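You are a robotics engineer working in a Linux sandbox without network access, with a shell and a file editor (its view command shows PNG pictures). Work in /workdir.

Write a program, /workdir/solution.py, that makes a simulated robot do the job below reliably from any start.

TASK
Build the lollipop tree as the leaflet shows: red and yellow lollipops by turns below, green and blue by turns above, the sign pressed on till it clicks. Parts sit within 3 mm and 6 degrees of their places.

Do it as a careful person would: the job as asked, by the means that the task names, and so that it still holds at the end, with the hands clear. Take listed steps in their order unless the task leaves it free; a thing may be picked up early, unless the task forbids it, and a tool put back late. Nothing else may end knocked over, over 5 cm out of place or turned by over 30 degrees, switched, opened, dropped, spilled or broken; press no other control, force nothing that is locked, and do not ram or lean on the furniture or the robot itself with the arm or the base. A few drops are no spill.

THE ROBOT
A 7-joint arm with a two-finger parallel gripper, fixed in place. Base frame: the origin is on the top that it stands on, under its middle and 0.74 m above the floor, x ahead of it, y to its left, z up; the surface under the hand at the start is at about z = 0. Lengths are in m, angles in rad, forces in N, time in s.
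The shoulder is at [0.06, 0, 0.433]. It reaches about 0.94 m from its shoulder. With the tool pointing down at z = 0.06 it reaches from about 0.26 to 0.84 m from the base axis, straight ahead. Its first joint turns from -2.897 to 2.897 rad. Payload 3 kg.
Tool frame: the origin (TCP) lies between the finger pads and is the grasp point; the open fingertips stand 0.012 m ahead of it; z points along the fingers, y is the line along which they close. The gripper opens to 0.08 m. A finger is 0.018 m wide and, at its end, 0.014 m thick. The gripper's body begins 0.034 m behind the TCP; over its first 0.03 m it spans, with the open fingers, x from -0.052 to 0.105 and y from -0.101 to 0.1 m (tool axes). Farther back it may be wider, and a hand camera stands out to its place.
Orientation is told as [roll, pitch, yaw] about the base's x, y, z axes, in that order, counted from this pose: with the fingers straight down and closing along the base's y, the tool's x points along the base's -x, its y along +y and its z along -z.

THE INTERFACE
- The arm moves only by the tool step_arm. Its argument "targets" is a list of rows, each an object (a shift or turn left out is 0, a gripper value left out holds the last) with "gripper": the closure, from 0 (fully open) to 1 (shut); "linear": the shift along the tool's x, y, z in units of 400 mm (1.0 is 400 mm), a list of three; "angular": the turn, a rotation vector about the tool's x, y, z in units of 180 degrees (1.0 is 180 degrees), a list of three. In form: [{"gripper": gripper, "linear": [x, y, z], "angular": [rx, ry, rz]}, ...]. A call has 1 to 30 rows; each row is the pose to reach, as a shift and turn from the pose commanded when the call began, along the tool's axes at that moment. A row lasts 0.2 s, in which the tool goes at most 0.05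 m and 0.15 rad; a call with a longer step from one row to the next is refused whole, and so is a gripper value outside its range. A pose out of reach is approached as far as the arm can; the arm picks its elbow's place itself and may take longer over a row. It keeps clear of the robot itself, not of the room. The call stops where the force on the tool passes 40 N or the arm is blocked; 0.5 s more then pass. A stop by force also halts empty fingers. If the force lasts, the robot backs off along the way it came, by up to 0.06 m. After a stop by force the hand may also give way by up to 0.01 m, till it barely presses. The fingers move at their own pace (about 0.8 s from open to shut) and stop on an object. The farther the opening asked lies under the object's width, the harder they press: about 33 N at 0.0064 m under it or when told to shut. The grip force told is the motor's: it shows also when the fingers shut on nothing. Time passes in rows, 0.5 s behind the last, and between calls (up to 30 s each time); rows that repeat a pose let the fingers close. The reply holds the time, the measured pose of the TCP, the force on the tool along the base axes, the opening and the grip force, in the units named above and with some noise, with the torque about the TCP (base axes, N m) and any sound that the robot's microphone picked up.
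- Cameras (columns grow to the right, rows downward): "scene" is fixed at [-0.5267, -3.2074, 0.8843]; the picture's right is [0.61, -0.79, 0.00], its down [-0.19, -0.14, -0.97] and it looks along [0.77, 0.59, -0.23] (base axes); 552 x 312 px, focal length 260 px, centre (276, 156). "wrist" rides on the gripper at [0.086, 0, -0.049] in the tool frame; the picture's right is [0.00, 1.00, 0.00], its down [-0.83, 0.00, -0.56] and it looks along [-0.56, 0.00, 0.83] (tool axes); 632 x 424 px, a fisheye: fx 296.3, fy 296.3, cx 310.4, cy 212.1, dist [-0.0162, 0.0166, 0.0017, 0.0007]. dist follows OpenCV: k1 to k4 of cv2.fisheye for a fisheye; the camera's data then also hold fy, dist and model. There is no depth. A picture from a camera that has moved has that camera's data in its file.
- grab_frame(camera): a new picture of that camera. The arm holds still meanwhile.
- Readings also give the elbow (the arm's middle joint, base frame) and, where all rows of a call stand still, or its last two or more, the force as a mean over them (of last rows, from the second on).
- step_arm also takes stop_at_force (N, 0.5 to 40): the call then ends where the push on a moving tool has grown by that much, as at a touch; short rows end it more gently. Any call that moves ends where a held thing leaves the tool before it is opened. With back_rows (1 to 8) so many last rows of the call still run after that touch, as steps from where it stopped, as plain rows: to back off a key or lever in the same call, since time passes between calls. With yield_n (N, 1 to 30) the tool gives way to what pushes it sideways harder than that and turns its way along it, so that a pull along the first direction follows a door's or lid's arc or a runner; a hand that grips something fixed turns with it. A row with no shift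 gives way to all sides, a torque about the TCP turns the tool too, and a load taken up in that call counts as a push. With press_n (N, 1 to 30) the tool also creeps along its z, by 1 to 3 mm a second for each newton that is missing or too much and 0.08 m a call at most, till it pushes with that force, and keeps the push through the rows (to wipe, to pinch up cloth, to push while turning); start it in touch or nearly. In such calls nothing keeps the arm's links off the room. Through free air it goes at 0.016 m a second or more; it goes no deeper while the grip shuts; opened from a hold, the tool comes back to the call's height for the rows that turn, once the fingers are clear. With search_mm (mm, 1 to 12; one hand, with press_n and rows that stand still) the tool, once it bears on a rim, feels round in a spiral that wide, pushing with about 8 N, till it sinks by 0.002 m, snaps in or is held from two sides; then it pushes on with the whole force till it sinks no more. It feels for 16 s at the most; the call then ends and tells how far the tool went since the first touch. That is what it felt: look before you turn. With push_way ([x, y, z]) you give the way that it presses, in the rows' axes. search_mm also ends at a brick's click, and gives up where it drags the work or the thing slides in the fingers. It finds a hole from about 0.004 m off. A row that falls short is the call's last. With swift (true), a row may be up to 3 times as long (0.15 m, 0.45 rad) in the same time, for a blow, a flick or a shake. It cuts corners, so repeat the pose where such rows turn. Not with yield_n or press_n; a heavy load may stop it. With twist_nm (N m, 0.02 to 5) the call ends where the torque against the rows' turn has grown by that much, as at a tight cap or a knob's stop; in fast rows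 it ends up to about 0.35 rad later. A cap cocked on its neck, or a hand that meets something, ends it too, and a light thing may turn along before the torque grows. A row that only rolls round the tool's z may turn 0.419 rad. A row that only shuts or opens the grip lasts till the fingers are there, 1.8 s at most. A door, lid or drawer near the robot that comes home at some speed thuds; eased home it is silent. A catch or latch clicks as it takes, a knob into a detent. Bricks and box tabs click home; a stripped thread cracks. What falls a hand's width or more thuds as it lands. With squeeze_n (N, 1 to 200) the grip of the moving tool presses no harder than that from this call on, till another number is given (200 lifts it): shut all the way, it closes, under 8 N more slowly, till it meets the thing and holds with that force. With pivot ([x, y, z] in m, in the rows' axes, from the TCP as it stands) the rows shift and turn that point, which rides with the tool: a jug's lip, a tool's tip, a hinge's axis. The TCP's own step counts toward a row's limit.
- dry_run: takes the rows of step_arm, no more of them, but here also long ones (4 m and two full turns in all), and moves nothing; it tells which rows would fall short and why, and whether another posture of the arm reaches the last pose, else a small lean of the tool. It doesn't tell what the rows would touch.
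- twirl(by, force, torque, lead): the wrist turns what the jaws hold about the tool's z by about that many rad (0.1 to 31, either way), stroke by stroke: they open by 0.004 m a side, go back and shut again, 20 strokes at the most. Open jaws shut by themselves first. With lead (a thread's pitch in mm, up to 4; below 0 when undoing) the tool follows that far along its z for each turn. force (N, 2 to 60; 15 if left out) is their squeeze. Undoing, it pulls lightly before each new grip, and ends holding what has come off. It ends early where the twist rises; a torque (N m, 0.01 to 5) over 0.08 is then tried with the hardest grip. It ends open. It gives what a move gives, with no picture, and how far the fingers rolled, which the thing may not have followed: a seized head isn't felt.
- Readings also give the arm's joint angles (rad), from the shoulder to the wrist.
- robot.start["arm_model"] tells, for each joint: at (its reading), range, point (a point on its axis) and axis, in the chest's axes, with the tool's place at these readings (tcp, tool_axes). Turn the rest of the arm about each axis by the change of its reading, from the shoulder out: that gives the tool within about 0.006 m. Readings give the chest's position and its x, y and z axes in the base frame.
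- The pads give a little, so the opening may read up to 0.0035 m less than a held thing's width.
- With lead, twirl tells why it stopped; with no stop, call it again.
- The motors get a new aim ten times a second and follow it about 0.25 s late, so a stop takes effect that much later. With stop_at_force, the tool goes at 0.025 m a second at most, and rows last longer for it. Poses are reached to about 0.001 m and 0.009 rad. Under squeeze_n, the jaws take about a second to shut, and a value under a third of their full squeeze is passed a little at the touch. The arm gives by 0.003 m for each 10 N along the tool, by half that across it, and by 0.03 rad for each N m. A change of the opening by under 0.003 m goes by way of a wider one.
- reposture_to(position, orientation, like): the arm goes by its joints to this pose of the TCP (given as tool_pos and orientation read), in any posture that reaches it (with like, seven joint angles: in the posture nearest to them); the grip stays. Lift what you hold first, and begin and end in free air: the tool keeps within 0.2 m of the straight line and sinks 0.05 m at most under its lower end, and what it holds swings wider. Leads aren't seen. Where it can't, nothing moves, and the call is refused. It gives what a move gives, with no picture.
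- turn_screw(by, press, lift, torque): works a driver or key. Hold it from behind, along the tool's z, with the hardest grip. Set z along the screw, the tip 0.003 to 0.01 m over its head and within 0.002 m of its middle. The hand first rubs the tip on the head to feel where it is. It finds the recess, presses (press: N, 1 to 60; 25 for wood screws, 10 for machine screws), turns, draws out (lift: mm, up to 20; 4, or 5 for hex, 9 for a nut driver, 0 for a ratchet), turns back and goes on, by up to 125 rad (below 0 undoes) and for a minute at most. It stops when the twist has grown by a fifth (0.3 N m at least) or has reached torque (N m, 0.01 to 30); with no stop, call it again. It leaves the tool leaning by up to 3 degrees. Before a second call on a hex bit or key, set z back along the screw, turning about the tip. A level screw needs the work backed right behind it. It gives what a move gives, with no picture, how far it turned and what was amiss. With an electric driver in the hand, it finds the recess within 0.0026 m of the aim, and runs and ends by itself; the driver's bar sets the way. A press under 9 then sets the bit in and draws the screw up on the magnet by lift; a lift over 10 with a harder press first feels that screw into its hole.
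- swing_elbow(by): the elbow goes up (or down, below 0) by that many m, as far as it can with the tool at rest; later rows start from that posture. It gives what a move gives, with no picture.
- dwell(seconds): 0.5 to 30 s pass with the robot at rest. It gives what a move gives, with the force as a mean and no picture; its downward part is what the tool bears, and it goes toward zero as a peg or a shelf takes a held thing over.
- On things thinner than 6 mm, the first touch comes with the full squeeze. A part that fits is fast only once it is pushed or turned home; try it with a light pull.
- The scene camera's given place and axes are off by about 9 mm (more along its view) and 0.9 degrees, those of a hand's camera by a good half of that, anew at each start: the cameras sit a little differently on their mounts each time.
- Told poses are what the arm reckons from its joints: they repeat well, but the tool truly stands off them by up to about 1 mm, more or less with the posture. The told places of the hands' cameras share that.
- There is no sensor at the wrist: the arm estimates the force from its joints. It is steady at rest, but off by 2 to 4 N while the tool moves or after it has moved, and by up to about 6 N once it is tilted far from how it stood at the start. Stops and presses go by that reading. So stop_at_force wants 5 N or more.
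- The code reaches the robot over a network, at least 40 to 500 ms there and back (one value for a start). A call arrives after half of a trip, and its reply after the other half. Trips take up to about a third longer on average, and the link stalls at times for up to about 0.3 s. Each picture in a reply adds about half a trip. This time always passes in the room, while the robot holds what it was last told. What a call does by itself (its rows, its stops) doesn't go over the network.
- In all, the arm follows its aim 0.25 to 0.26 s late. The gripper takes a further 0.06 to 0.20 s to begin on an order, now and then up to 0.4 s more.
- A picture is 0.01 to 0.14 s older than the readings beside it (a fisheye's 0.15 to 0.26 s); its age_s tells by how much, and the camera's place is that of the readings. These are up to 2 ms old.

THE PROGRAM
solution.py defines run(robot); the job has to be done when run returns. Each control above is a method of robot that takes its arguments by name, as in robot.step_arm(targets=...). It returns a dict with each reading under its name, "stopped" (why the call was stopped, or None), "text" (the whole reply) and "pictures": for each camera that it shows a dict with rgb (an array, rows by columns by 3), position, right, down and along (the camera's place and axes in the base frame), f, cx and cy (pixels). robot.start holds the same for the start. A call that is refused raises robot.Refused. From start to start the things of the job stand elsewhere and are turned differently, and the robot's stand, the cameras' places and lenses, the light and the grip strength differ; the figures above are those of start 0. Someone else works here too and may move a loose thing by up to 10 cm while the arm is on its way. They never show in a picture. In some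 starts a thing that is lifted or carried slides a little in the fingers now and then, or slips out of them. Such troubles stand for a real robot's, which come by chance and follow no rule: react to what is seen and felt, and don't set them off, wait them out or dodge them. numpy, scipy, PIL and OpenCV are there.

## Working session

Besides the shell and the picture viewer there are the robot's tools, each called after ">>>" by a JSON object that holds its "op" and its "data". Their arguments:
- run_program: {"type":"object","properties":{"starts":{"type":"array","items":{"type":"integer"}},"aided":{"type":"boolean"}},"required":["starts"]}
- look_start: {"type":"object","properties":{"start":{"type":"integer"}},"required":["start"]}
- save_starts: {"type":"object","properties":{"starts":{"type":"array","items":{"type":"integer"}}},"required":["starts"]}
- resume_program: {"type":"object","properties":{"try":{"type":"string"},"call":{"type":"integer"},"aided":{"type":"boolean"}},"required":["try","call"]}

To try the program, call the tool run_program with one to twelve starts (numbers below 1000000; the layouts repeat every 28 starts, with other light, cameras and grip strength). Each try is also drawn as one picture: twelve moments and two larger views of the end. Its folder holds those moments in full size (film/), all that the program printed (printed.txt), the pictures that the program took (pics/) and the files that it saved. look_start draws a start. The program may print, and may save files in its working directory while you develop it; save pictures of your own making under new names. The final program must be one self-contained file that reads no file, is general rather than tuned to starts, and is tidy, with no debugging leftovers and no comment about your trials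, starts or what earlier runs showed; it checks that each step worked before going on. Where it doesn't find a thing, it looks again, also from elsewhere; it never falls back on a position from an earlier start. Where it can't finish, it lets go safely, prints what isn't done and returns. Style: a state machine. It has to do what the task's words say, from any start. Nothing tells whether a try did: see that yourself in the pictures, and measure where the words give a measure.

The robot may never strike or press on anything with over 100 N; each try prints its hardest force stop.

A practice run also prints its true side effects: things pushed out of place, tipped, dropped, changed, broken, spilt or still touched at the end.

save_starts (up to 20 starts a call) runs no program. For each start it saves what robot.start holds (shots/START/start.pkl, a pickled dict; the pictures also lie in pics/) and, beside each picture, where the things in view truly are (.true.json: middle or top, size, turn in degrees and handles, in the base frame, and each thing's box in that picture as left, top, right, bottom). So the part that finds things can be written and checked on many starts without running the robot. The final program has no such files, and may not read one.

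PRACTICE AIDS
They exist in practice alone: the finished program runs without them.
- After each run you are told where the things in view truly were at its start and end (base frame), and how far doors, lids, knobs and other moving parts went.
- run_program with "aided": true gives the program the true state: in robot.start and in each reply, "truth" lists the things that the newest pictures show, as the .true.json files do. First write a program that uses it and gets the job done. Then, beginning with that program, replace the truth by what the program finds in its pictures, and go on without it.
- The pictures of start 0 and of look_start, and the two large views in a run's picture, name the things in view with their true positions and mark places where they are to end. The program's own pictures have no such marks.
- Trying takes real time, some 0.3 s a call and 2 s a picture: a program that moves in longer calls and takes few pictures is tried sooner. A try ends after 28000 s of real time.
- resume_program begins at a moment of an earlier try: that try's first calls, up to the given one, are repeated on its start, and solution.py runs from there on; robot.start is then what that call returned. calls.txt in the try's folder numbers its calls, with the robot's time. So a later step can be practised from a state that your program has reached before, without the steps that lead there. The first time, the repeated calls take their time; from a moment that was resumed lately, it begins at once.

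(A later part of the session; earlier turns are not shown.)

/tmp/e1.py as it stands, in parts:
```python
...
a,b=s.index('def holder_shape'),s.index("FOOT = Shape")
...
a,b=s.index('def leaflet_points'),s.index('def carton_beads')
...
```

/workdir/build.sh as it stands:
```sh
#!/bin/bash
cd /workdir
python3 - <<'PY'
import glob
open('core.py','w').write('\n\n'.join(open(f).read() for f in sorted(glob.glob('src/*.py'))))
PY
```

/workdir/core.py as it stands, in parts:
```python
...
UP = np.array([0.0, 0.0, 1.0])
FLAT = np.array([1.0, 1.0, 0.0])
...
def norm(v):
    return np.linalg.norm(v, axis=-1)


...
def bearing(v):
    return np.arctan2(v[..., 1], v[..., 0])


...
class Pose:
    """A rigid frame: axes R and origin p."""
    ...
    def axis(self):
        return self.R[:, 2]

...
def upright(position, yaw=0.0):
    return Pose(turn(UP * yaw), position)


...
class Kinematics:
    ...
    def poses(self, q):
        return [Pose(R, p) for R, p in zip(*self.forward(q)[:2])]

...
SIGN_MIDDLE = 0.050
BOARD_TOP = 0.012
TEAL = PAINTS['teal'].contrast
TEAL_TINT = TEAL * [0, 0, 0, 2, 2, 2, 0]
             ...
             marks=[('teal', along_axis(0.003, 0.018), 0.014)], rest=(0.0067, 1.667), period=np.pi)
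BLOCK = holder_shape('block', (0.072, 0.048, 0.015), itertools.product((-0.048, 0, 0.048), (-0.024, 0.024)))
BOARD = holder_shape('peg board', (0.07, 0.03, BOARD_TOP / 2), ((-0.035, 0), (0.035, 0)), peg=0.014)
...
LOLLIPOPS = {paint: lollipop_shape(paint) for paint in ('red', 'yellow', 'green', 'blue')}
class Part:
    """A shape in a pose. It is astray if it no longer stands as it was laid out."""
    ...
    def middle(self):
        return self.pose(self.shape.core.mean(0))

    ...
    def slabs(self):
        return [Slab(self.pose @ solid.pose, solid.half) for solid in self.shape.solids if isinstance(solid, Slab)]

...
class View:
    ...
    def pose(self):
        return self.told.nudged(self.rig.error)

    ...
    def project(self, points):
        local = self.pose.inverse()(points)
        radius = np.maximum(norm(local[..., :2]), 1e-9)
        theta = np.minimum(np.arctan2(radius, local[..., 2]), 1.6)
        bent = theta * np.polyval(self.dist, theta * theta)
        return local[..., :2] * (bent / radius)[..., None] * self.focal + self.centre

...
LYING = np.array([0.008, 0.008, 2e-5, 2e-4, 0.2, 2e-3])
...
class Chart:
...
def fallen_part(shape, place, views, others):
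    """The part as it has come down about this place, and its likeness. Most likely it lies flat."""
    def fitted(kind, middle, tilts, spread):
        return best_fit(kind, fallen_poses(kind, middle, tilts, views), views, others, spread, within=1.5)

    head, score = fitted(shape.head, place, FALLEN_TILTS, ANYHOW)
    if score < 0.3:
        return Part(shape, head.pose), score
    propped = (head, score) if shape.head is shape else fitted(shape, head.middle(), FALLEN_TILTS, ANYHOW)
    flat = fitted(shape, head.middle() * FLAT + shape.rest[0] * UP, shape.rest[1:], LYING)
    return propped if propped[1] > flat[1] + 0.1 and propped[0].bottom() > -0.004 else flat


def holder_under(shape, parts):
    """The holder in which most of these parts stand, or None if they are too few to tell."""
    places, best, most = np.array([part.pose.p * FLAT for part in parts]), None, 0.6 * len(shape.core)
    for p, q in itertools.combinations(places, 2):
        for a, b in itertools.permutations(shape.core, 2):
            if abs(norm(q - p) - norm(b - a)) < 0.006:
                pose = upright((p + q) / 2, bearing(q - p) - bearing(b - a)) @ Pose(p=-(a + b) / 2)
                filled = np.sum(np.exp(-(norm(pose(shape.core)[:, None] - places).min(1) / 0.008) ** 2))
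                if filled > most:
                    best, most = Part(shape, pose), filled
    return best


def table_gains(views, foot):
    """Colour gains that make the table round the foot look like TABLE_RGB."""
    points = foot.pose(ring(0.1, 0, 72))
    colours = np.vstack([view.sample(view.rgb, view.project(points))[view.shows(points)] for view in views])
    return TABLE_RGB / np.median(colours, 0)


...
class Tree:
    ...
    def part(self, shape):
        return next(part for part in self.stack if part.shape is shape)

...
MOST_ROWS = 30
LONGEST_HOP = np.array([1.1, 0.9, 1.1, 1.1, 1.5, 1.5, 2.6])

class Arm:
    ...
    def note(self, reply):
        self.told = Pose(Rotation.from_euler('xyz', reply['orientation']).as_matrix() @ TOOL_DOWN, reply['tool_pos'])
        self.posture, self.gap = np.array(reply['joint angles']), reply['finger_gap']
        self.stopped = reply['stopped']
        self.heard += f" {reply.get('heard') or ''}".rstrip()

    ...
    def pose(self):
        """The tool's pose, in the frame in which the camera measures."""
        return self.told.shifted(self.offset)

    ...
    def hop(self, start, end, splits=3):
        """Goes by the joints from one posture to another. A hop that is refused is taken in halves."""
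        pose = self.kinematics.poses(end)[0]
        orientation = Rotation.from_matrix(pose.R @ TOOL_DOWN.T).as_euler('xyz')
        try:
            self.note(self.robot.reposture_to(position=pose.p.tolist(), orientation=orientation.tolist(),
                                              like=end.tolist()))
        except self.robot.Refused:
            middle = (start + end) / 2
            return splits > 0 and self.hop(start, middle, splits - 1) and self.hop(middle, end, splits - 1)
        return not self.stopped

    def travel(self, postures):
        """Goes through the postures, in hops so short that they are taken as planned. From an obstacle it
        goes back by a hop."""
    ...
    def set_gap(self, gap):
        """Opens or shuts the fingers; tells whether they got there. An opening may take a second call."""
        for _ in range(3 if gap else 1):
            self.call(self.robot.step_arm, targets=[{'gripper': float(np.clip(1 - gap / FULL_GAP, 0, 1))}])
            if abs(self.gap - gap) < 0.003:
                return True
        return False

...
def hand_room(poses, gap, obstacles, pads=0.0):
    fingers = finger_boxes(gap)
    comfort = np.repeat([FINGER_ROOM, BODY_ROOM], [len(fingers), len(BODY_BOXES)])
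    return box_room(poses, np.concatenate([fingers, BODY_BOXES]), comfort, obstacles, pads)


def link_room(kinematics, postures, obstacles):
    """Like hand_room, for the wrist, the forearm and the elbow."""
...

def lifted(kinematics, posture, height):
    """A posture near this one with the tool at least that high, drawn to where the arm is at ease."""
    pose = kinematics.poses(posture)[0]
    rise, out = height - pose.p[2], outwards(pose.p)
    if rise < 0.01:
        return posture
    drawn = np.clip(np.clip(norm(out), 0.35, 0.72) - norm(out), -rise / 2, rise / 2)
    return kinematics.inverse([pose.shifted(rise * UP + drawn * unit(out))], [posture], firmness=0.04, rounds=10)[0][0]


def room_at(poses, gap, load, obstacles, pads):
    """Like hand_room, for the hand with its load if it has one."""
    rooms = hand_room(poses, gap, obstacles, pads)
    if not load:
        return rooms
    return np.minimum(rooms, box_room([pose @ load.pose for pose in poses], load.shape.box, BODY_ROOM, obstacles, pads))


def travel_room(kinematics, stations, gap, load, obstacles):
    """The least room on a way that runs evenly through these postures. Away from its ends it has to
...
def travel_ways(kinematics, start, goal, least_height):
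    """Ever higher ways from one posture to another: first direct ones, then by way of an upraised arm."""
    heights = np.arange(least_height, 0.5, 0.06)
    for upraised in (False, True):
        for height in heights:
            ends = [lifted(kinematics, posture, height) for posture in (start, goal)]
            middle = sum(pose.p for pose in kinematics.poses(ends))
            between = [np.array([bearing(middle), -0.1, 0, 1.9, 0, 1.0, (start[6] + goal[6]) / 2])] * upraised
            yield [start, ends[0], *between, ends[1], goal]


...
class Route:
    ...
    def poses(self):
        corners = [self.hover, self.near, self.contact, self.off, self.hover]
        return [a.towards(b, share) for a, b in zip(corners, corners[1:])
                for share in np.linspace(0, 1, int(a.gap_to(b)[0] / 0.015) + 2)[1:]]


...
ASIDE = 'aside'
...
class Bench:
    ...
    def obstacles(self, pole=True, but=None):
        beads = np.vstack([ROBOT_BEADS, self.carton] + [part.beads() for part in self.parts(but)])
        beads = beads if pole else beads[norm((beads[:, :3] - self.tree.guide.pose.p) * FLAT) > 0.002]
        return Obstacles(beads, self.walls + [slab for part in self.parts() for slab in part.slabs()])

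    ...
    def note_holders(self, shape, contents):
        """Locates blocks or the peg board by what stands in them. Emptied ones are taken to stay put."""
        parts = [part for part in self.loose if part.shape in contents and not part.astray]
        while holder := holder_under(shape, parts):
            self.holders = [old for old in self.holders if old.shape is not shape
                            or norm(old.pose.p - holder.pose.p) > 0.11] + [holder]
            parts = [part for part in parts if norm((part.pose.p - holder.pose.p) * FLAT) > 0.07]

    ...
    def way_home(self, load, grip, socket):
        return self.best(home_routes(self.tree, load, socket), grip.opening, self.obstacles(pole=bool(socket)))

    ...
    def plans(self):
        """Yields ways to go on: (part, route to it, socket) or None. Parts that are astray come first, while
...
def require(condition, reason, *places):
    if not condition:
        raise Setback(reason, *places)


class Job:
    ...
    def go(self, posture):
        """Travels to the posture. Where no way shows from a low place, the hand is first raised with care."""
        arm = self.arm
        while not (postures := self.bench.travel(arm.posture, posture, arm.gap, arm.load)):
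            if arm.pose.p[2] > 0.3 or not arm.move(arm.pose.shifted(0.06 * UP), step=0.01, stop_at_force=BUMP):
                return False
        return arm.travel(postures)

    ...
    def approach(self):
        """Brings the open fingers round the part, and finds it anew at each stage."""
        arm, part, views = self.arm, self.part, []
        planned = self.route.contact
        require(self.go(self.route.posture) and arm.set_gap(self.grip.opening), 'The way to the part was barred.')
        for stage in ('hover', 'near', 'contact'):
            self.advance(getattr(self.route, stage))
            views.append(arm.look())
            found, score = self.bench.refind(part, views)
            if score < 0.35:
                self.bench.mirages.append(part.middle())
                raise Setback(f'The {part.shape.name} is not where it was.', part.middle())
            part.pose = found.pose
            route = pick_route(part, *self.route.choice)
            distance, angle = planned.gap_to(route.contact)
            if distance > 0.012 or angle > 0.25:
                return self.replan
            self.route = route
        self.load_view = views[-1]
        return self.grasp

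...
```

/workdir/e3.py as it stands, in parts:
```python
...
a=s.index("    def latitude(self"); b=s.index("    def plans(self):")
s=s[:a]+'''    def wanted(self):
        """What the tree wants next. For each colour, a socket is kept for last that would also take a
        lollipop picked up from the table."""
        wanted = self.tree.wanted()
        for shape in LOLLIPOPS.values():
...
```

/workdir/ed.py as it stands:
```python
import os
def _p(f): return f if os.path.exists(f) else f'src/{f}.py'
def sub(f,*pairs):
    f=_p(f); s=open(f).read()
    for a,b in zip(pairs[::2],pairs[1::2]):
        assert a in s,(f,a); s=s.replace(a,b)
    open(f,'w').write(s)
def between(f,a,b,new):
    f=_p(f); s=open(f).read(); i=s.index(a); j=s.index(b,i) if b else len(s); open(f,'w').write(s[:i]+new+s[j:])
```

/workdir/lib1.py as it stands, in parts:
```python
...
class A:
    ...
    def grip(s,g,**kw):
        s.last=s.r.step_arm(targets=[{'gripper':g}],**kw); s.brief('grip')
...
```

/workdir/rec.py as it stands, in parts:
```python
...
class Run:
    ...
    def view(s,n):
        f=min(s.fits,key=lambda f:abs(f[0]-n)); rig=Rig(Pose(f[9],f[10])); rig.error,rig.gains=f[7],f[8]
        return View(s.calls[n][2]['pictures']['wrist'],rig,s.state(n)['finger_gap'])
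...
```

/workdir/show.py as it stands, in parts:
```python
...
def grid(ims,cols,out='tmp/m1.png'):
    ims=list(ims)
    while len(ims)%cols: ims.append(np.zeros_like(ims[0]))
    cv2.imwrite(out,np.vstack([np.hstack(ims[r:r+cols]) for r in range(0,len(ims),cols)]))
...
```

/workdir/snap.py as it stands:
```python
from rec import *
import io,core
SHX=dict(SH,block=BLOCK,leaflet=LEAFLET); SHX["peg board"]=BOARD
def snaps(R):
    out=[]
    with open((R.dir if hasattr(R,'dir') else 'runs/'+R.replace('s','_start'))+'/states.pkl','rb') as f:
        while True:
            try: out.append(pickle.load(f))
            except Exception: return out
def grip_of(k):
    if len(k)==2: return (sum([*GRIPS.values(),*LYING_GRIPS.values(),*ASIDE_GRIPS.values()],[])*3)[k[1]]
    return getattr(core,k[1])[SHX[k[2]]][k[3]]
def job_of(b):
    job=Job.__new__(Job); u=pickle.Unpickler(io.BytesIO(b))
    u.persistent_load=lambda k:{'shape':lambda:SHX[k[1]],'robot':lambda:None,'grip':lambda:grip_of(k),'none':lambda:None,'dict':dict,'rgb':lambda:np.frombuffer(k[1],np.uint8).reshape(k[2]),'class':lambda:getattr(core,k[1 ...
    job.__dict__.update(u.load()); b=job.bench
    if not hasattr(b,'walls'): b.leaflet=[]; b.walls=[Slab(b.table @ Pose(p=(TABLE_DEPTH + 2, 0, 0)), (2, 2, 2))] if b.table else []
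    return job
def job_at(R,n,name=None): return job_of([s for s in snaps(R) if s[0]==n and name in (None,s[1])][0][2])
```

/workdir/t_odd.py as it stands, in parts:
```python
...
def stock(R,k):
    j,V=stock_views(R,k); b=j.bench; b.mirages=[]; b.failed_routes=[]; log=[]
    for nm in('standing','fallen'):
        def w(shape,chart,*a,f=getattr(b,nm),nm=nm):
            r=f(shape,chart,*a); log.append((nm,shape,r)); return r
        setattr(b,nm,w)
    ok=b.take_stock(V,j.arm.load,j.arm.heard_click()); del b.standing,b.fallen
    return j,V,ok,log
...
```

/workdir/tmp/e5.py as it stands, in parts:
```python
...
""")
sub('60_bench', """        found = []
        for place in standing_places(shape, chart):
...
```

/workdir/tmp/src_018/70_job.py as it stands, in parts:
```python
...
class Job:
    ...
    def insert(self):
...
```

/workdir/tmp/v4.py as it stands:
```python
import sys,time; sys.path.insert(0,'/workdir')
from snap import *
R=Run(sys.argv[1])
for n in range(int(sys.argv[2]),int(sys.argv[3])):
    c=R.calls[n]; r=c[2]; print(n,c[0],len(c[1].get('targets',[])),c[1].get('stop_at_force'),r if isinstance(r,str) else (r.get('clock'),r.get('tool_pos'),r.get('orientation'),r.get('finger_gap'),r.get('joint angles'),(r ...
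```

```bash
cd /workdir && cat > tmp/v7.py <<'EOF'
import sys,time; sys.path.insert(0,'/workdir')
from snap import *
import core
for r,n in (('030s96',243),('030s97',195),('030s97',233),('030s97',1003)):
    R=Run(r); j=job_at(R,n,'carry'); b=j.bench; K=b.kinematics; O=b.obstacles(); a=j.arm
    route=b.way_home(a.load,j.grip,j.socket); print(r,n,a.pose.p,a.posture,'->',route.hover.p,route.posture,round(route.cost,2))
    for plan in travel_ways(K,a.posture,route.posture,0.15):
        ps=np.vstack([np.linspace(x,y,int(np.abs(y-x).max()/0.04)+2) for x,y in zip(plan,plan[1:])]); P=K.poses(ps)
        rooms=room_at(P,a.gap,a.load,O,0.0); lr=link_room(K,ps,O); k=rooms.argmin(); kk=lr.argmin()
        print('  ',len(plan),[round(float(p.p[2]),2) for p in K.poses(np.array(plan))],'room %.2f'%travel_room(K,plan,a.gap,a.load,O),'hand %.2f at %d/%d'%(rooms[k],k,len(P)),P[k].p,'link %.2f at %d'%(lr[kk],kk),'ends %.2f %.2f'%(rooms[0],rooms[-1]))
EOF
python3 tmp/v7.py
```

```text
030s96 243 [0.63 0.19 0.21] [ 0.37  0.47 -0.04  2.06 -0.32  0.57 -1.66] -> [0.35 0.09 0.19] [ 0.71  0.06 -0.12  2.81  2.13 -0.05 -0.64] 0.95
   4 [0.21, 0.21, 0.19, 0.19] room -2.33 hand -1.35 at 48/67 [0.46 0.15 0.2 ] link 1.65 at 50 ends 1.00 0.91
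   4 [0.21, 0.21, 0.21, 0.19] room -1.96 hand -0.77 at 43/67 [0.47 0.17 0.22] link 2.78 at 46 ends 1.00 0.91
   4 [0.21, 0.27, 0.27, 0.19] room -1.04 hand -0.42 at 66/77 [0.4  0.1  0.27] link 3.75 at 0 ends 1.00 0.91
   4 [0.21, 0.33, 0.33, 0.19] room -1.21 hand -0.51 at 92/106 [0.4  0.09 0.28] link 3.75 at 0 ends 1.00 0.91
   4 [0.21, 0.39, 0.39, 0.19] room -1.23 hand -0.47 at 98/110 [0.39 0.09 0.29] link 3.75 at 0 ends 1.00 0.91
   4 [0.21, 0.45, 0.45, 0.19] room -1.23 hand -0.49 at 104/113 [0.39 0.1  0.28] link 3.75 at 0 ends 1.00 0.91
   5 [0.21, 0.21, 0.58, 0.19, 0.19] room -1.53 hand -0.29 at 61/75 [0.47 0.17 0.25] link 2.93 at 66 ends 1.00 0.91
   5 [0.21, 0.21, 0.58, 0.21, 0.19] room -0.74 hand 0.04 at 64/75 [0.38 0.11 0.22] link 3.58 at 66 ends 1.00 0.91
   5 [0.21, 0.27, 0.58, 0.27, 0.19] room -0.89 hand -0.22 at 74/85 [0.4  0.11 0.27] link 3.75 at 0 ends 1.00 0.91
   5 [0.21, 0.33, 0.58, 0.33, 0.19] room -1.21 hand -0.51 at 101/115 [0.4  0.09 0.28] link 3.75 at 0 ends 1.00 0.91
   5 [0.21, 0.39, 0.58, 0.39, 0.19] room -1.23 hand -0.47 at 110/122 [0.39 0.09 0.29] link 3.75 at 0 ends 1.00 0.91
   5 [0.21, 0.45, 0.58, 0.45, 0.19] room -1.23 hand -0.49 at 117/126 [0.39 0.1  0.28] link 3.75 at 0 ends 1.00 0.91
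030s97 195 [0.71 0.3  0.21] [ 0.48  0.79 -0.02  1.48 -0.25  0.88 -1.45] -> [0.33 0.06 0.19] [ 0.27  0.19  0.32  2.7   2.3  -0.36 -1.93] 1.04
   4 [0.21, 0.21, 0.19, 0.19] room -1.68 hand -1.05 at 59/69 [0.42 0.11 0.18] link 2.24 at 58 ends 1.00 0.89
   4 [0.21, 0.21, 0.21, 0.19] room -1.80 hand -0.60 at 66/76 [0.38 0.08 0.21] link 2.76 at 61 ends 1.00 0.89
   4 [0.21, 0.27, 0.27, 0.19] room -0.85 hand -0.21 at 77/96 [0.38 0.07 0.27] link 3.75 at 0 ends 1.00 0.89
   4 [0.21, 0.33, 0.33, 0.19] room -0.98 hand -0.36 at 89/102 [0.38 0.07 0.28] link 3.75 at 0 ends 1.00 0.89
   4 [0.21, 0.39, 0.39, 0.19] room -1.07 hand -0.41 at 95/105 [0.38 0.07 0.28] link 3.75 at 0 ends 1.00 0.89
   4 [0.21, 0.45, 0.45, 0.19] room -1.03 hand -0.42 at 101/109 [0.38 0.07 0.28] link 3.75 at 0 ends 1.00 0.89
   5 [0.21, 0.21, 0.58, 0.19, 0.19] room -0.75 hand -0.32 at 81/87 [0.38 0.08 0.2 ] link 2.90 at 78 ends 1.00 0.89
   5 [0.21, 0.21, 0.58, 0.21, 0.19] room -1.29 hand -0.44 at 84/94 [0.39 0.07 0.22] link 3.51 at 82 ends 1.00 0.89
   5 [0.21, 0.27, 0.58, 0.27, 0.19] room -0.92 hand -0.28 at 93/112 [0.38 0.07 0.27] link 3.75 at 0 ends 1.00 0.89
   5 [0.21, 0.33, 0.58, 0.33, 0.19] room -0.98 hand -0.36 at 104/117 [0.38 0.07 0.28] link 3.75 at 0 ends 1.00 0.89
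   5 [0.21, 0.39, 0.58, 0.39, 0.19] room -1.07 hand -0.41 at 108/118 [0.38 0.07 0.28] link 3.75 at 0 ends 1.00 0.89
   5 [0.21, 0.45, 0.58, 0.45, 0.19] room -1.03 hand -0.42 at 114/122 [0.38 0.07 0.28] link 3.75 at 0 ends 1.00 0.89
030s97 233 [0.7  0.25 0.21] [ 0.33  0.64  0.05  1.83 -0.07  0.48 -3.07] -> [ 0.33 -0.02  0.19] [-0.33  0.   -0.01  2.86 -2.31 -0.04  0.87] 1.23
   4 [0.21, 0.21, 0.19, 0.19] room -5.66 hand -1.92 at 77/104 [ 0.48 -0.    0.2 ] link 0.77 at 78 ends 1.00 0.72
   4 [0.21, 0.21, 0.21, 0.19] room -3.76 hand -0.59 at 80/103 [ 0.44 -0.02  0.22] link 0.53 at 94 ends 1.00 0.72
   4 [0.21, 0.27, 0.27, 0.19] room -1.77 hand -0.97 at 102/124 [ 0.42 -0.01  0.28] link 1.82 at 123 ends 1.00 0.72
   4 [0.21, 0.33, 0.33, 0.19] room -1.00 hand -0.36 at 141/145 [ 0.35 -0.02  0.21] link 1.82 at 144 ends 1.00 0.72
   4 [0.21, 0.39, 0.39, 0.19] room -1.08 hand -0.31 at 135/145 [ 0.4  -0.02  0.29] link 1.82 at 144 ends 1.00 0.72
   4 [0.21, 0.45, 0.45, 0.19] room -0.97 hand -0.34 at 141/149 [ 0.4  -0.02  0.29] link 1.82 at 148 ends 1.00 0.72
   5 [0.21, 0.21, 0.58, 0.19, 0.19] room -1.32 hand -0.38 at 105/114 [ 0.42 -0.03  0.22] link 1.82 at 111 ends 1.00 0.72
   5 [0.21, 0.21, 0.58, 0.21, 0.19] room -0.29 hand -0.13 at 105/115 [ 0.36 -0.03  0.21] link 0.53 at 106 ends 1.00 0.72
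   5 [0.21, 0.27, 0.58, 0.27, 0.19] room -1.24 hand -0.47 at 114/133 [ 0.41 -0.02  0.28] link 1.82 at 132 ends 1.00 0.72
   5 [0.21, 0.33, 0.58, 0.33, 0.19] room -1.00 hand -0.36 at 146/150 [ 0.35 -0.02  0.21] link 1.82 at 149 ends 1.00 0.72
   5 [0.21, 0.39, 0.58, 0.39, 0.19] room -1.08 hand -0.31 at 140/150 [ 0.4  -0.02  0.29] link 1.82 at 149 ends 1.00 0.72
   5 [0.21, 0.45, 0.58, 0.45, 0.19] room -0.97 hand -0.34 at 146/154 [ 0.4  -0.02  0.29] link 1.82 at 153 ends 1.00 0.72
030s97 1003 [0.53 0.26 0.14] [ 0.5   0.89  0.03  1.48 -0.05  1.57 -0.02] -> [0.33 0.06 0.19] [ 2.55  1.22 -1.14  2.94  1.08  0.71  1.78] 3.64
   4 [0.14, 0.14, 0.19, 0.19] room -9.76 hand -5.04 at 34/57 [0.27 0.13 0.03] link -0.94 at 20 ends 1.00 0.72
   4 [0.14, 0.21, 0.21, 0.19] room -9.17 hand -4.45 at 33/61 [0.27 0.16 0.04] link -0.28 at 24 ends 1.00 0.72
   4 [0.14, 0.27, 0.27, 0.19] room -4.90 hand -0.57 at 44/68 [0.33 0.08 0.13] link 1.01 at 25 ends 1.00 0.72
   4 [0.14, 0.33, 0.33, 0.19] room -7.25 hand -2.53 at 42/74 [0.37 0.09 0.15] link 2.29 at 39 ends 1.00 0.72
   4 [0.14, 0.39, 0.39, 0.19] room -5.45 hand -0.73 at 40/81 [0.39 0.11 0.17] link 3.18 at 39 ends 1.00 0.72
   4 [0.14, 0.45, 0.45, 0.19] room -0.92 hand 0.19 at 86/91 [0.35 0.07 0.22] link 3.23 at 90 ends 1.00 0.72
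   5 [0.14, 0.14, 0.58, 0.19, 0.19] room -3.49 hand -2.27 at 65/86 [0.26 0.16 0.07] link 3.23 at 83 ends 1.00 0.72
   5 [0.14, 0.21, 0.58, 0.21, 0.19] room -3.08 hand -1.86 at 66/89 [0.27 0.15 0.08] link 3.23 at 73 ends 1.00 0.72
   5 [0.14, 0.27, 0.58, 0.27, 0.19] room -4.40 hand -0.50 at 64/96 [0.33 0.15 0.1 ] link 2.42 at 69 ends 1.00 0.72
   5 [0.14, 0.33, 0.58, 0.33, 0.19] room -8.01 hand -3.29 at 67/102 [0.38 0.1  0.14] link 2.49 at 72 ends 1.00 0.72
   5 [0.14, 0.39, 0.58, 0.39, 0.19] room -5.43 hand -1.61 at 68/112 [0.42 0.1  0.16] link 2.36 at 74 ends 1.00 0.72
   5 [0.14, 0.45, 0.58, 0.45, 0.19] room -6.35 hand -1.63 at 79/123 [0.44 0.05 0.21] link 3.13 at 79 ends 1.00 0.72
```

```bash
cd /workdir && grep -n "fit@" runs/030_start92/log.txt | awk -F'fit@' '{split($2,a," "); if ((a[1]>219 && a[1]<229)||(a[1]>341&&a[1]<420)) print $2}' | cut -c1-120; python3 rec.py 030s92 3 1.3 150,0,330,300 225 227 346 348 383 392
```

```text
225 red lollipop x1 score 0.83 shift [-0.4, -1.5, 0.0] turn [0.0, 0.4, -0.0]
227 red lollipop x1 score 0.82 shift [-0.1, -0.2, 0.0] turn [0.0, 0.0, -0.0]
346 red lollipop x1 score 0.98 shift [-0.9, -1.2, 0.0] turn [0.0, 0.6, 0.0]
348 red lollipop x1 score 0.88 shift [-0.2, 0.0, 0.0] turn [0.0, 0.0, -0.0]
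383 red lollipop x1 score 0.49 shift [-1.3, -0.9, 0.0] turn [0.0, -5.0, 0.0]
383 red head x1 score 0.80 shift [-1.3, -0.9, 2.0] turn [-0.0, 0.0, 0.0]
383 red lollipop x3 score 0.92 shift [-0.7, 1.8, -2.9] turn [-0.2, -1.1, -0.0]
383 red lollipop x3 score 0.79 shift [0.5, 6.3, 0.0] turn [0.0, -5.6, -0.0]
390 red lollipop x1 score 0.72 shift [1.0, -1.0, 0.0] turn [0.0, 1.0, -0.0]
390 red head x1 score 0.83 shift [1.4, -1.3, 0.7] turn [-0.0, 0.0, -0.0]
390 red lollipop x3 score 0.64 shift [-3.4, -0.5, 12.6] turn [0.0, -1.1, 0.2]
390 red lollipop x3 score 0.45 shift [4.7, 1.2, 0.0] turn [0.0, -1.7, -0.0]
392 red lollipop x1 score 0.61 shift [0.6, 0.2, -0.0] turn [-0.0, -0.5, -0.0]
392 red head x1 score 0.81 shift [0.2, -0.5, 2.8] turn [-0.0, 0.2, -0.1]
392 red lollipop x3 score 0.07 shift [-1.5, 0.1, 4.1] turn [3.2, -1.9, 0.3]
392 red lollipop x3 score 0.44 shift [4.4, 2.0, 0.0] turn [0.0, -1.9, -0.0]
394 red lollipop x1 score 0.54 shift [-0.4, -0.2, -0.0] turn [-0.0, 0.4, -0.0]
394 red head x1 score 0.67 shift [-0.5, -0.9, 1.9] turn [-0.0, -0.5, -0.0]
394 red lollipop x3 score 0.78 shift [-1.0, 0.5, 2.6] turn [4.2, -2.3, -0.7]
394 red lollipop x3 score 0.46 shift [4.2, 0.7, 0.0] turn [0.0, -1.1, -0.0]
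401 red lollipop x1 score 0.00 shift [-0.2, -0.4, -0.0] turn [-0.0, 0.2, 0.0]
401 red head x1 score 0.83 shift [0.9, -0.1, -2.4] turn [0.0, -0.0, 0.0]
401 red lollipop x3 score 0.89 shift [-1.7, -1.1, 5.2] turn [-2.1, -0.2, 0.1]
401 red lollipop x3 score 0.00 shift [4.6, 11.4, 0.0] turn [-0.0, -11.4, 0.0]
408 red lollipop x1 score 0.85 shift [-1.7, -1.7, 0.0] turn [0.0, 9.6, -0.0]
410 red lollipop x1 score 0.69 shift [-0.9, -0.3, -0.0] turn [0.0, 1.0, -0.0]
410 red head x1 score 0.85 shift [3.1, 2.5, -4.1] turn [-0.0, -0.1, -0.2]
410 red lollipop x3 score 0.88 shift [-1.2, -0.7, 1.3] turn [4.3, -4.7, -0.4]
410 red lollipop x3 score 0.02 shift [1.8, 1.0, 0.0] turn [-0.0, 0.0, 0.0]
417 red lollipop x1 score 0.96 shift [1.3, 0.2, -0.0] turn [0.0, -1.4, 0.0]
419 red lollipop x1 score 0.60 shift [-0.5, -0.3, 0.0] turn [0.0, 0.3, 0.0]
419 red head x1 score 0.86 shift [-1.1, 1.5, -1.9] turn [-0.0, 0.0, 0.0]
419 red lollipop x3 score 0.91 shift [-1.9, 1.8, -1.3] turn [-4.5, 1.5, 0.0]
419 red lollipop x3 score 0.00 shift [-4.2, -3.1, 0.0] turn [0.0, -0.0, 0.0]
```

View /workdir/tmp/m1.png

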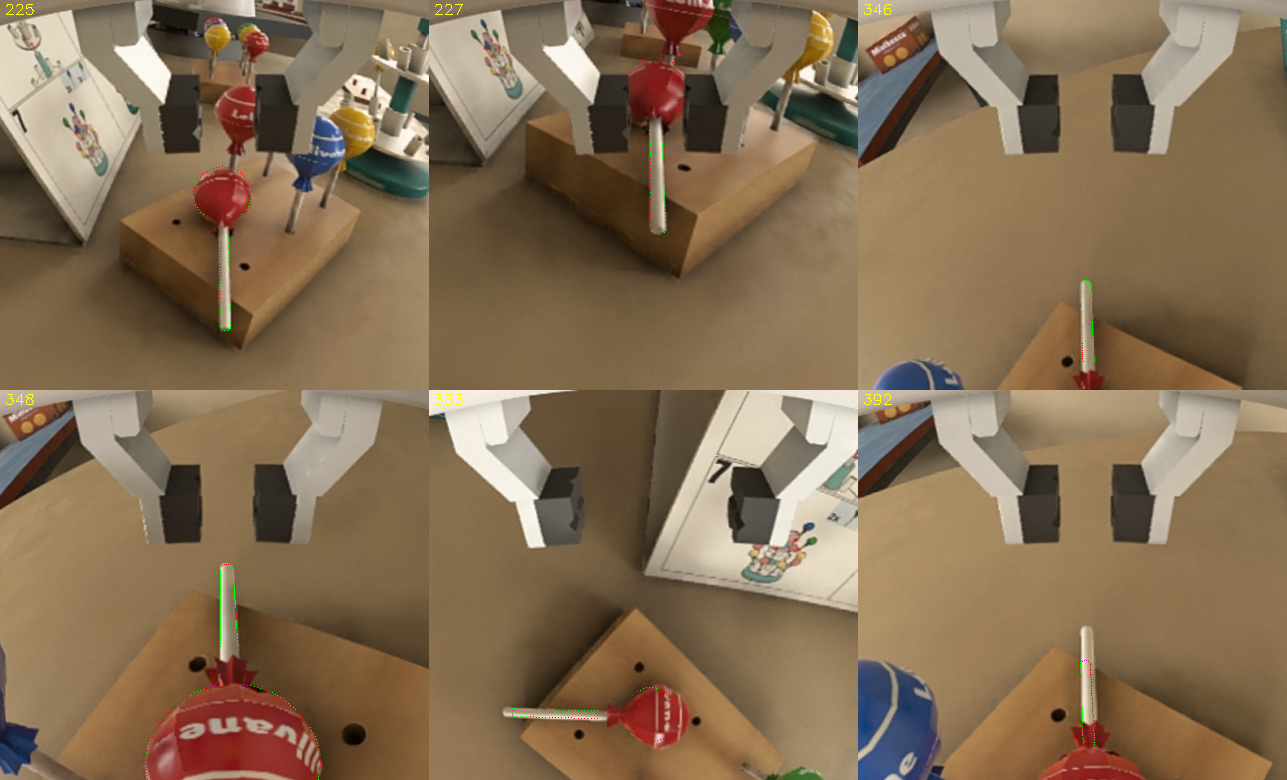

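```bash
cd /workdir && cat > tmp/v8.py <<'EOF'
import sys,time; sys.path.insert(0,'/workdir')
from t_odd import *
import core
R=Run(sys.argv[1]); tilt=lambda p:round(np.degrees(np.arccos(p.pose.axis[2])),1)
for k in map(int,sys.argv[2:]):
    j,V,ok,log=stock(R,k); b=j.bench; sc={id(p):s for _,_,r_ in log for s,p in r_}
    print(k,[(p.shape.name[:3],(p.pose.p*1000).round(1).tolist(),tilt(p),round(np.degrees(bearing(p.pose.axis))),round(sc[id(p)],2)) for p in b.loose if p.astray],flush=True)
    t=time.time(); plan=next(filter(None,b.plans()),None)
    if plan: print('    ->',plan[0].shape.name,plan[0].pose.p*1000,plan[2] if plan[2] is ASIDE else 'tree',plan[1].choice[0].height,plan[1].choice[1:],round(plan[1].cost,2),round(time.time()-t,1),flush=True)
EOF
python3 tmp/v8.py 030s92 1 2 4 > tmp/a.txt; python3 - <<'EOF'
from ed import *
sub('26_kit',"BOARD_TOP = 0.012\n","BOARD_TOP, BLOCK_TOP = 0.012, 0.03\n","(0.072, 0.048, 0.015), itertools.product((-0.048, 0, 0.048), (-0.024, 0.024)))","(0.072, 0.048, BLOCK_TOP / 2), itertools.product((-0.048, 0, 0.048), (-0.024, 0.024)))")
sub('40_find',"Most likely it lies flat.\"\"\"","Most likely it lies flat, on\n    the table or on a block.\"\"\"",
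"    flat = fitted(shape, head.middle() * FLAT + shape.rest[0] * UP, shape.rest[1:], LYING)\n",
"    height = shape.rest[0] + BLOCK_TOP * (head.middle()[2] > shape.rest[0] + 0.7 * BLOCK_TOP)\n    flat = fitted(shape, head.middle() * FLAT + height * UP, shape.rest[1:], LYING)\n")
EOF
./build.sh; cat tmp/a.txt; python3 tmp/v8.py 030s92 1 2 4 5 6; grep -n "rest=" src/25_shapes.py
```

```text
1 [('red', [545.6, -434.3, 48.0], np.float64(76.9), 140, np.float64(0.76))]
    -> red lollipop [ 545.62 -434.31   47.98] aside -0.07 (np.float64(4.537856055185257), (1.55, 0.0), 0.0, 1.0) 0.29 1.6
2 []
    -> red lollipop [ 528.63 -410.68   89.  ] tree 0 (np.float64(4.014257279586958), (-0.2, 0), 0.0, 0.0) 0.4 14.8
4 [('red', [549.3, -436.4, 43.8], np.float64(146.1), -115, np.float64(0.56))]
    -> red lollipop [ 549.32 -436.4    43.78] aside 0 (np.float64(4.71238898038469), (1.85, 0.35), 0.0, 1.0) 3.25 2.1
1 [('red', [545.6, -434.3, 48.0], np.float64(76.9), 140, np.float64(0.76))]
    -> red lollipop [ 545.62 -434.31   47.98] aside -0.07 (np.float64(4.537856055185257), (1.55, 0.0), 0.0, 1.0) 0.29 1.8
2 []
    -> red lollipop [ 528.63 -410.68   89.  ] tree 0 (np.float64(4.014257279586958), (-0.2, 0), 0.0, 0.0) 0.4 18.3
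4 [('red', [549.3, -436.4, 43.8], np.float64(146.1), -115, np.float64(0.56))]
    -> red lollipop [ 549.32 -436.4    43.78] aside 0 (np.float64(4.71238898038469), (1.85, 0.35), 0.0, 1.0) 3.25 2.5
5 [('red', [547.8, -436.5, 46.0], np.float64(80.6), 143, np.float64(0.51)), ('yel', [935.4, -297.6, 16.0], np.float64(80.8), 146, np.float64(0.45))]
    -> red lollipop [ 547.82 -436.48   46.  ] aside -0.07 (np.float64(4.537856055185257), (1.55, 0.0), 0.0, 0.0) 0.45 2.1
6 [('red', [547.8, -436.1, 46.3], np.float64(77.5), 140, np.float64(0.84))]
    -> red lollipop [ 547.84 -436.15   46.29] aside -0.07 (np.float64(4.537856055185257), (1.55, 0.0), 0.0, 1.0) 0.28 2.4
188:    def __init__(self, name, paint, solids, holes=(), core=(), size=0.0, marks=(), rest=(0.005, 0.0), period=0.0):
```

```bash
cd /workdir && cat > tmp/v9.py <<'EOF'
import sys,time; sys.path.insert(0,'/workdir')
from snap import *
R=Run('030s92'); ims=[]
for n,st in ((33,None),(219,'approach'),(449,'approach')):
    j=job_at(R,n,st) if st else job_of([s for s in snaps(R) if s[1]=='approach'][0][2]); b=j.bench
    print(n,[(h.shape.name,(h.pose.p*1000).round().tolist(),round(np.degrees(h.pose.yaw))) for h in b.holders])
j=job_at(R,219,'approach'); b=j.bench; r=j.route; print(r.contact.p,r.contact.R,hand_room([r.contact],0.015,b.obstacles()))
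for n in (225,227):
    v=R.view(n); im=np.ascontiguousarray(cv2.resize(v.rgb[:,:,::-1],None,fx=1.5,fy=1.5))
    for h in b.holders:
        s=h.slabs()[0]
        for c in itertools.product((-1,1),repeat=3): cv2.circle(im,tuple((v.project(s.pose(np.array(c)*s.half))*1.5).astype(int)),3,(0,255,0),-1)
    ims.append(np.ascontiguousarray(im[::-1,::-1][:450,200:800]))
show.grid(ims,2)
EOF
python3 tmp/v9.py; python3 tmp/v4.py 030s92 226 230 | cut -c1-150
```

```text
33 [('block', [552.0, -408.0, 0.0], -82), ('block', [277.0, -170.0, 0.0], 140), ('peg board', [329.0, 156.0, 0.0], 134)]
219 [('peg board', [329.0, 156.0, 0.0], 134), ('block', [276.0, -171.0, 0.0], -41), ('block', [573.0, -382.0, 0.0], 7)]
449 [('peg board', [329.0, 156.0, 0.0], 134), ('block', [526.0, -387.0, 0.0], -174), ('block', [276.0, -171.0, 0.0], -41)]
[ 0.6  -0.48  0.03] [[ 0.74 -0.67 -0.04]
 [-0.64 -0.72  0.27]
 [-0.21 -0.18 -0.96]] [0.69]
226 step_arm 8 12.0 (451.6, [0.5991, -0.489, 0.0657], [-0.178, -0.208, 2.438], 0.0154, [-0.833, 1.29, 0.108, 0.909, 0.061, 1.168, -3.241], '')
227 grab_frame 0 None (None, None, None, None, None, '')
228 step_arm 5 12.0 (454.4, [0.5998, -0.4815, 0.0408], [-0.178, -0.197, 2.449], 0.0156, [-0.827, 1.323, 0.113, 0.916, 0.056, 1.117, -3.248], "stopped 
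229 step_arm 11 None (457.4, [0.6006, -0.5071, 0.1299], [-0.186, -0.211, 2.44], 0.0154, [-0.855, 1.225, 0.122, 0.855, 0.052, 1.29, -3.241], '')
```

View /workdir/tmp/m1.png

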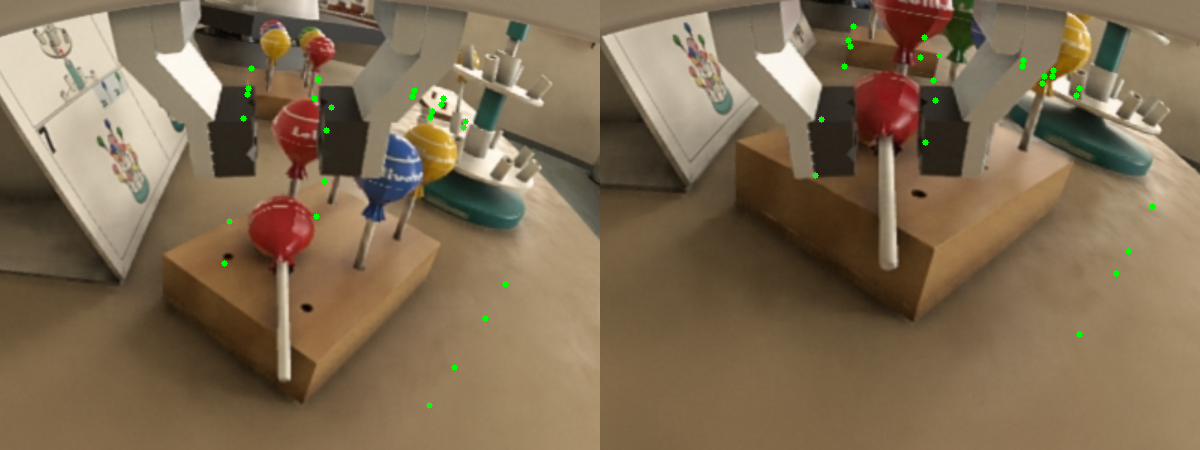

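```bash
cd /workdir && python3 - <<'EOF'
from ed import *
between('40_find','def holder_under','def table_gains','''def holder_under(shape, parts, known):
    """The holder in which most of these parts stand, or None if they are too few to tell. Where they
    leave a choice, it is taken to be where one was known."""
    places, best, most = np.array([part.pose.p * FLAT for part in parts]), None, 0.6 * len(shape.core)
    for p, q in itertools.combinations(places, 2):
        for a, b in itertools.permutations(shape.core, 2):
            if abs(norm(q - p) - norm(b - a)) < 0.006:
                pose = upright((p + q) / 2, bearing(q - p) - bearing(b - a)) @ Pose(p=-(a + b) / 2)
                filled = np.sum(np.exp(-(norm(pose(shape.core)[:, None] - places).min(1) / 0.008) ** 2))
                filled += 0.8 * any(norm(old.pose.p - pose.p) < 0.012 for old in known)
                if filled > most:
                    best, most = Part(shape, pose), filled
    return best


''')
sub('60_bench',"holder_under(shape, parts)","holder_under(shape, parts, self.holders)")
# fingers: travel with the narrower opening
sub('70_job',"""        planned = self.route.contact
        require(self.go(self.route.posture) and arm.set_gap(self.grip.opening), 'The way to the part was barred.')
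""","""        planned, opening = self.route.contact, self.grip.opening
        if arm.gap > opening + 0.003:
            arm.set_gap(opening)
        require(self.go(self.route.posture), 'The way to the part was barred.')
        require(abs(arm.gap - opening) < 0.0015 or arm.set_gap(opening), 'The fingers did not open.')
""")
# a hop that ends pressing on something counts as stopped
sub('50_arm',"LONGEST_HOP =","PRESSING = 15.0\nLONGEST_HOP =",
"        self.stopped = reply['stopped']\n","        self.stopped, self.force = reply['stopped'], norm(reply['contact_force'])\n",
"""self.hop(middle, end, splits - 1)
        return not self.stopped
""","""self.hop(middle, end, splits - 1)
        if self.force > PRESSING:
            self.stopped = self.stopped or 'the hand presses on something'
        return not self.stopped
""")
# lifts that are not drawn outwards
sub('55_plan',"def lifted(kinematics, posture, height):","def lifted(kinematics, posture, height, nearest=0.35):",
"np.clip(norm(out), 0.35, 0.72)","np.clip(norm(out), nearest, 0.72)",
"""    for upraised in (False, True):
        for height in heights:
            ends = [lifted(kinematics, posture, height) for posture in (start, goal)]
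""","""    for upraised, nearest in itertools.product((False, True), (0.35, 0.24)):
        for height in heights:
            ends = [lifted(kinematics, posture, height, nearest) for posture in (start, goal)]
""")
EOF
./build.sh; python3 tmp/v7.py | awk '{print substr($0,1,100)}' | grep -v "^   5"; python3 - <<'EOF'
from snap import *
import time
R=Run('030s92'); old=job_of([s for s in snaps(R) if s[1]=='approach'][0][2]).bench.holders
for n in (219,449):
    b=job_at(R,n,'choose').bench; b.holders=list(old); b.note_holders(BLOCK,LOLLIPOPS.values()); print([(h.shape.name,(h.pose.p*1000).round().tolist(),round(np.degrees(h.pose.yaw))) for h in b.holders])
    t=time.time(); plan=next(filter(None,b.plans()),None)
    if plan: print('    ->',plan[0].shape.name,plan[0].pose.p*1000,plan[2] if plan[2] is ASIDE else 'tree',plan[1].choice[0].height,plan[1].choice[1:],round(plan[1].cost,2),round(time.time()-t,1),flush=True)
EOF
```

```text
030s96 243 [0.63 0.19 0.21] [ 0.37  0.47 -0.04  2.06 -0.32  0.57 -1.66] -> [0.35 0.09 0.19] [ 0.71  
   4 [0.21, 0.21, 0.19, 0.19] room -2.33 hand -1.35 at 48/67 [0.46 0.15 0.2 ] link 1.65 at 50 ends 1
   4 [0.21, 0.21, 0.21, 0.19] room -1.96 hand -0.77 at 43/67 [0.47 0.17 0.22] link 2.78 at 46 ends 1
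   4 [0.21, 0.27, 0.27, 0.19] room -1.04 hand -0.42 at 66/77 [0.4  0.1  0.27] link 3.75 at 0 ends 1.
   4 [0.21, 0.33, 0.33, 0.19] room -1.21 hand -0.51 at 92/106 [0.4  0.09 0.28] link 3.75 at 0 ends 1
   4 [0.21, 0.39, 0.39, 0.19] room -1.23 hand -0.47 at 98/110 [0.39 0.09 0.29] link 3.75 at 0 ends 1
   4 [0.21, 0.45, 0.45, 0.19] room -1.23 hand -0.49 at 104/113 [0.39 0.1  0.28] link 3.75 at 0 ends 
   4 [0.21, 0.21, 0.19, 0.19] room -2.33 hand -1.35 at 48/67 [0.46 0.15 0.2 ] link 1.65 at 50 ends 1
   4 [0.21, 0.21, 0.21, 0.19] room -1.99 hand -0.73 at 43/68 [0.46 0.17 0.22] link 2.87 at 46 ends 1
   4 [0.21, 0.27, 0.27, 0.19] room -1.48 hand -0.50 at 66/84 [0.39 0.1  0.28] link 3.75 at 0 ends 1.
   4 [0.21, 0.33, 0.33, 0.19] room -0.28 hand 0.57 at 103/105 [0.35 0.09 0.2 ] link 3.75 at 0 ends 1
   4 [0.21, 0.39, 0.39, 0.19] room -0.25 hand 0.40 at 98/109 [0.37 0.09 0.29] link 3.75 at 0 ends 1.
   4 [0.21, 0.45, 0.39, 0.19] room -0.06 hand 0.58 at 101/112 [0.37 0.08 0.29] link 3.46 at 89 ends 
030s97 195 [0.71 0.3  0.21] [ 0.48  0.79 -0.02  1.48 -0.25  0.88 -1.45] -> [0.33 0.06 0.19] [ 0.27  
   4 [0.21, 0.21, 0.19, 0.19] room -1.68 hand -1.05 at 59/69 [0.42 0.11 0.18] link 2.24 at 58 ends 1
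   4 [0.21, 0.21, 0.21, 0.19] room -1.80 hand -0.60 at 66/76 [0.38 0.08 0.21] link 2.76 at 61 ends 1
   4 [0.21, 0.27, 0.27, 0.19] room -0.85 hand -0.21 at 77/96 [0.38 0.07 0.27] link 3.75 at 0 ends 1.
   4 [0.21, 0.33, 0.33, 0.19] room -0.98 hand -0.36 at 89/102 [0.38 0.07 0.28] link 3.75 at 0 ends 1
   4 [0.21, 0.39, 0.39, 0.19] room -1.07 hand -0.41 at 95/105 [0.38 0.07 0.28] link 3.75 at 0 ends 1
   4 [0.21, 0.45, 0.45, 0.19] room -1.03 hand -0.42 at 101/109 [0.38 0.07 0.28] link 3.75 at 0 ends 
   4 [0.21, 0.21, 0.19, 0.19] room -1.68 hand -1.05 at 59/69 [0.42 0.11 0.18] link 2.24 at 58 ends 1
   4 [0.21, 0.21, 0.21, 0.19] room -1.40 hand -0.36 at 66/75 [0.37 0.08 0.21] link 2.86 at 61 ends 1
   4 [0.21, 0.27, 0.27, 0.19] room -1.25 hand -0.31 at 75/96 [0.39 0.07 0.27] link 3.75 at 0 ends 1.
   4 [0.21, 0.33, 0.33, 0.19] room 0.04 hand 0.68 at 98/100 [0.33 0.06 0.2 ] link 3.73 at 82 ends 1.
   4 [0.21, 0.39, 0.38, 0.19] room 0.03 hand 0.63 at 97/107 [0.35 0.05 0.28] link 2.75 at 85 ends 1.
   4 [0.21, 0.45, 0.35, 0.19] room -0.90 hand 0.41 at 88/110 [0.31 0.05 0.35] link 1.67 at 88 ends 1
030s97 233 [0.7  0.25 0.21] [ 0.33  0.64  0.05  1.83 -0.07  0.48 -3.07] -> [ 0.33 -0.02  0.19] [-0.3
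   4 [0.21, 0.21, 0.19, 0.19] room -5.66 hand -1.92 at 77/104 [ 0.48 -0.    0.2 ] link 0.77 at 78 en
   4 [0.21, 0.21, 0.21, 0.19] room -3.76 hand -0.59 at 80/103 [ 0.44 -0.02  0.22] link 0.53 at 94 en
   4 [0.21, 0.27, 0.27, 0.19] room -1.77 hand -0.97 at 102/124 [ 0.42 -0.01  0.28] link 1.82 at 123 
   4 [0.21, 0.33, 0.33, 0.19] room -1.00 hand -0.36 at 141/145 [ 0.35 -0.02  0.21] link 1.82 at 144 
   4 [0.21, 0.39, 0.39, 0.19] room -1.08 hand -0.31 at 135/145 [ 0.4  -0.02  0.29] link 1.82 at 144 
   4 [0.21, 0.45, 0.45, 0.19] room -0.97 hand -0.34 at 141/149 [ 0.4  -0.02  0.29] link 1.82 at 148 
   4 [0.21, 0.21, 0.19, 0.19] room -5.66 hand -1.92 at 77/104 [ 0.48 -0.    0.2 ] link 0.77 at 78 en
   4 [0.21, 0.21, 0.21, 0.19] room -3.82 hand -0.58 at 79/103 [ 0.44 -0.02  0.22] link 0.22 at 94 en
   4 [0.21, 0.27, 0.27, 0.19] room -2.10 hand -0.98 at 99/126 [0.41 0.   0.29] link 1.82 at 125 ends
   4 [0.21, 0.33, 0.33, 0.19] room -0.25 hand 0.02 at 138/142 [ 0.34 -0.01  0.22] link 1.82 at 141 e
   4 [0.21, 0.39, 0.36, 0.19] room 0.31 hand 0.03 at 140/143 [ 0.34 -0.02  0.21] link 1.82 at 142 en
   4 [0.21, 0.45, 0.38, 0.19] room 0.50 hand 0.22 at 139/142 [ 0.34 -0.02  0.21] link 1.82 at 141 en
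030s97 1003 [0.53 0.26 0.14] [ 0.5   0.89  0.03  1.48 -0.05  1.57 -0.02] -> [0.33 0.06 0.19] [ 2.55 
   4 [0.14, 0.14, 0.19, 0.19] room -9.76 hand -5.04 at 34/57 [0.27 0.13 0.03] link -0.94 at 20 ends 
   4 [0.14, 0.21, 0.21, 0.19] room -9.17 hand -4.45 at 33/61 [0.27 0.16 0.04] link -0.28 at 24 ends 
   4 [0.14, 0.27, 0.27, 0.19] room -4.90 hand -0.57 at 44/68 [0.33 0.08 0.13] link 1.01 at 25 ends 1
   4 [0.14, 0.33, 0.33, 0.19] room -7.25 hand -2.53 at 42/74 [0.37 0.09 0.15] link 2.29 at 39 ends 1
   4 [0.14, 0.39, 0.39, 0.19] room -5.45 hand -0.73 at 40/81 [0.39 0.11 0.17] link 3.18 at 39 ends 1
   4 [0.14, 0.45, 0.45, 0.19] room -0.92 hand 0.19 at 86/91 [0.35 0.07 0.22] link 3.23 at 90 ends 1.
   4 [0.14, 0.14, 0.19, 0.19] room -9.76 hand -5.04 at 34/57 [0.27 0.13 0.03] link -0.94 at 20 ends 
   4 [0.14, 0.21, 0.21, 0.19] room -9.25 hand -4.53 at 31/62 [0.26 0.18 0.03] link -0.39 at 24 ends 
   4 [0.14, 0.27, 0.27, 0.19] room -4.84 hand -2.16 at 37/74 [0.26 0.12 0.07] link -0.10 at 26 ends 
   4 [0.14, 0.33, 0.33, 0.19] room -2.07 hand -0.85 at 47/82 [0.32 0.07 0.17] link 1.09 at 29 ends 1
   4 [0.14, 0.39, 0.39, 0.19] room -1.56 hand 0.56 at 89/91 [0.33 0.06 0.2 ] link 2.18 at 32 ends 1.
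   4 [0.14, 0.45, 0.45, 0.19] room 0.12 hand 0.53 at 96/98 [0.33 0.06 0.2 ] link 3.03 at 35 ends 1.0
[('peg board', [329.0, 156.0, 0.0], 134), ('block', [276.0, -171.0, 0.0], -41), ('block', [553.0, -408.0, 0.0], 97)]
    -> red lollipop [ 545.62 -434.31   47.98] aside 0 (np.float64(1.2217304763960306), (-1.55, -0.9), 0.0, 1.0) 0.73 3.8
[('block', [552.0, -408.0, 0.0], -82), ('peg board', [329.0, 156.0, 0.0], 134), ('block', [276.0, -171.0, 0.0], -41)]
    -> red lollipop [ 549.54 -436.37   44.6 ] aside 0 (np.float64(4.537856055185257), (np.float64(2.0799999999999996), np.float64(-0.1)), 0.0, 0.0) 4.13 6.5
```

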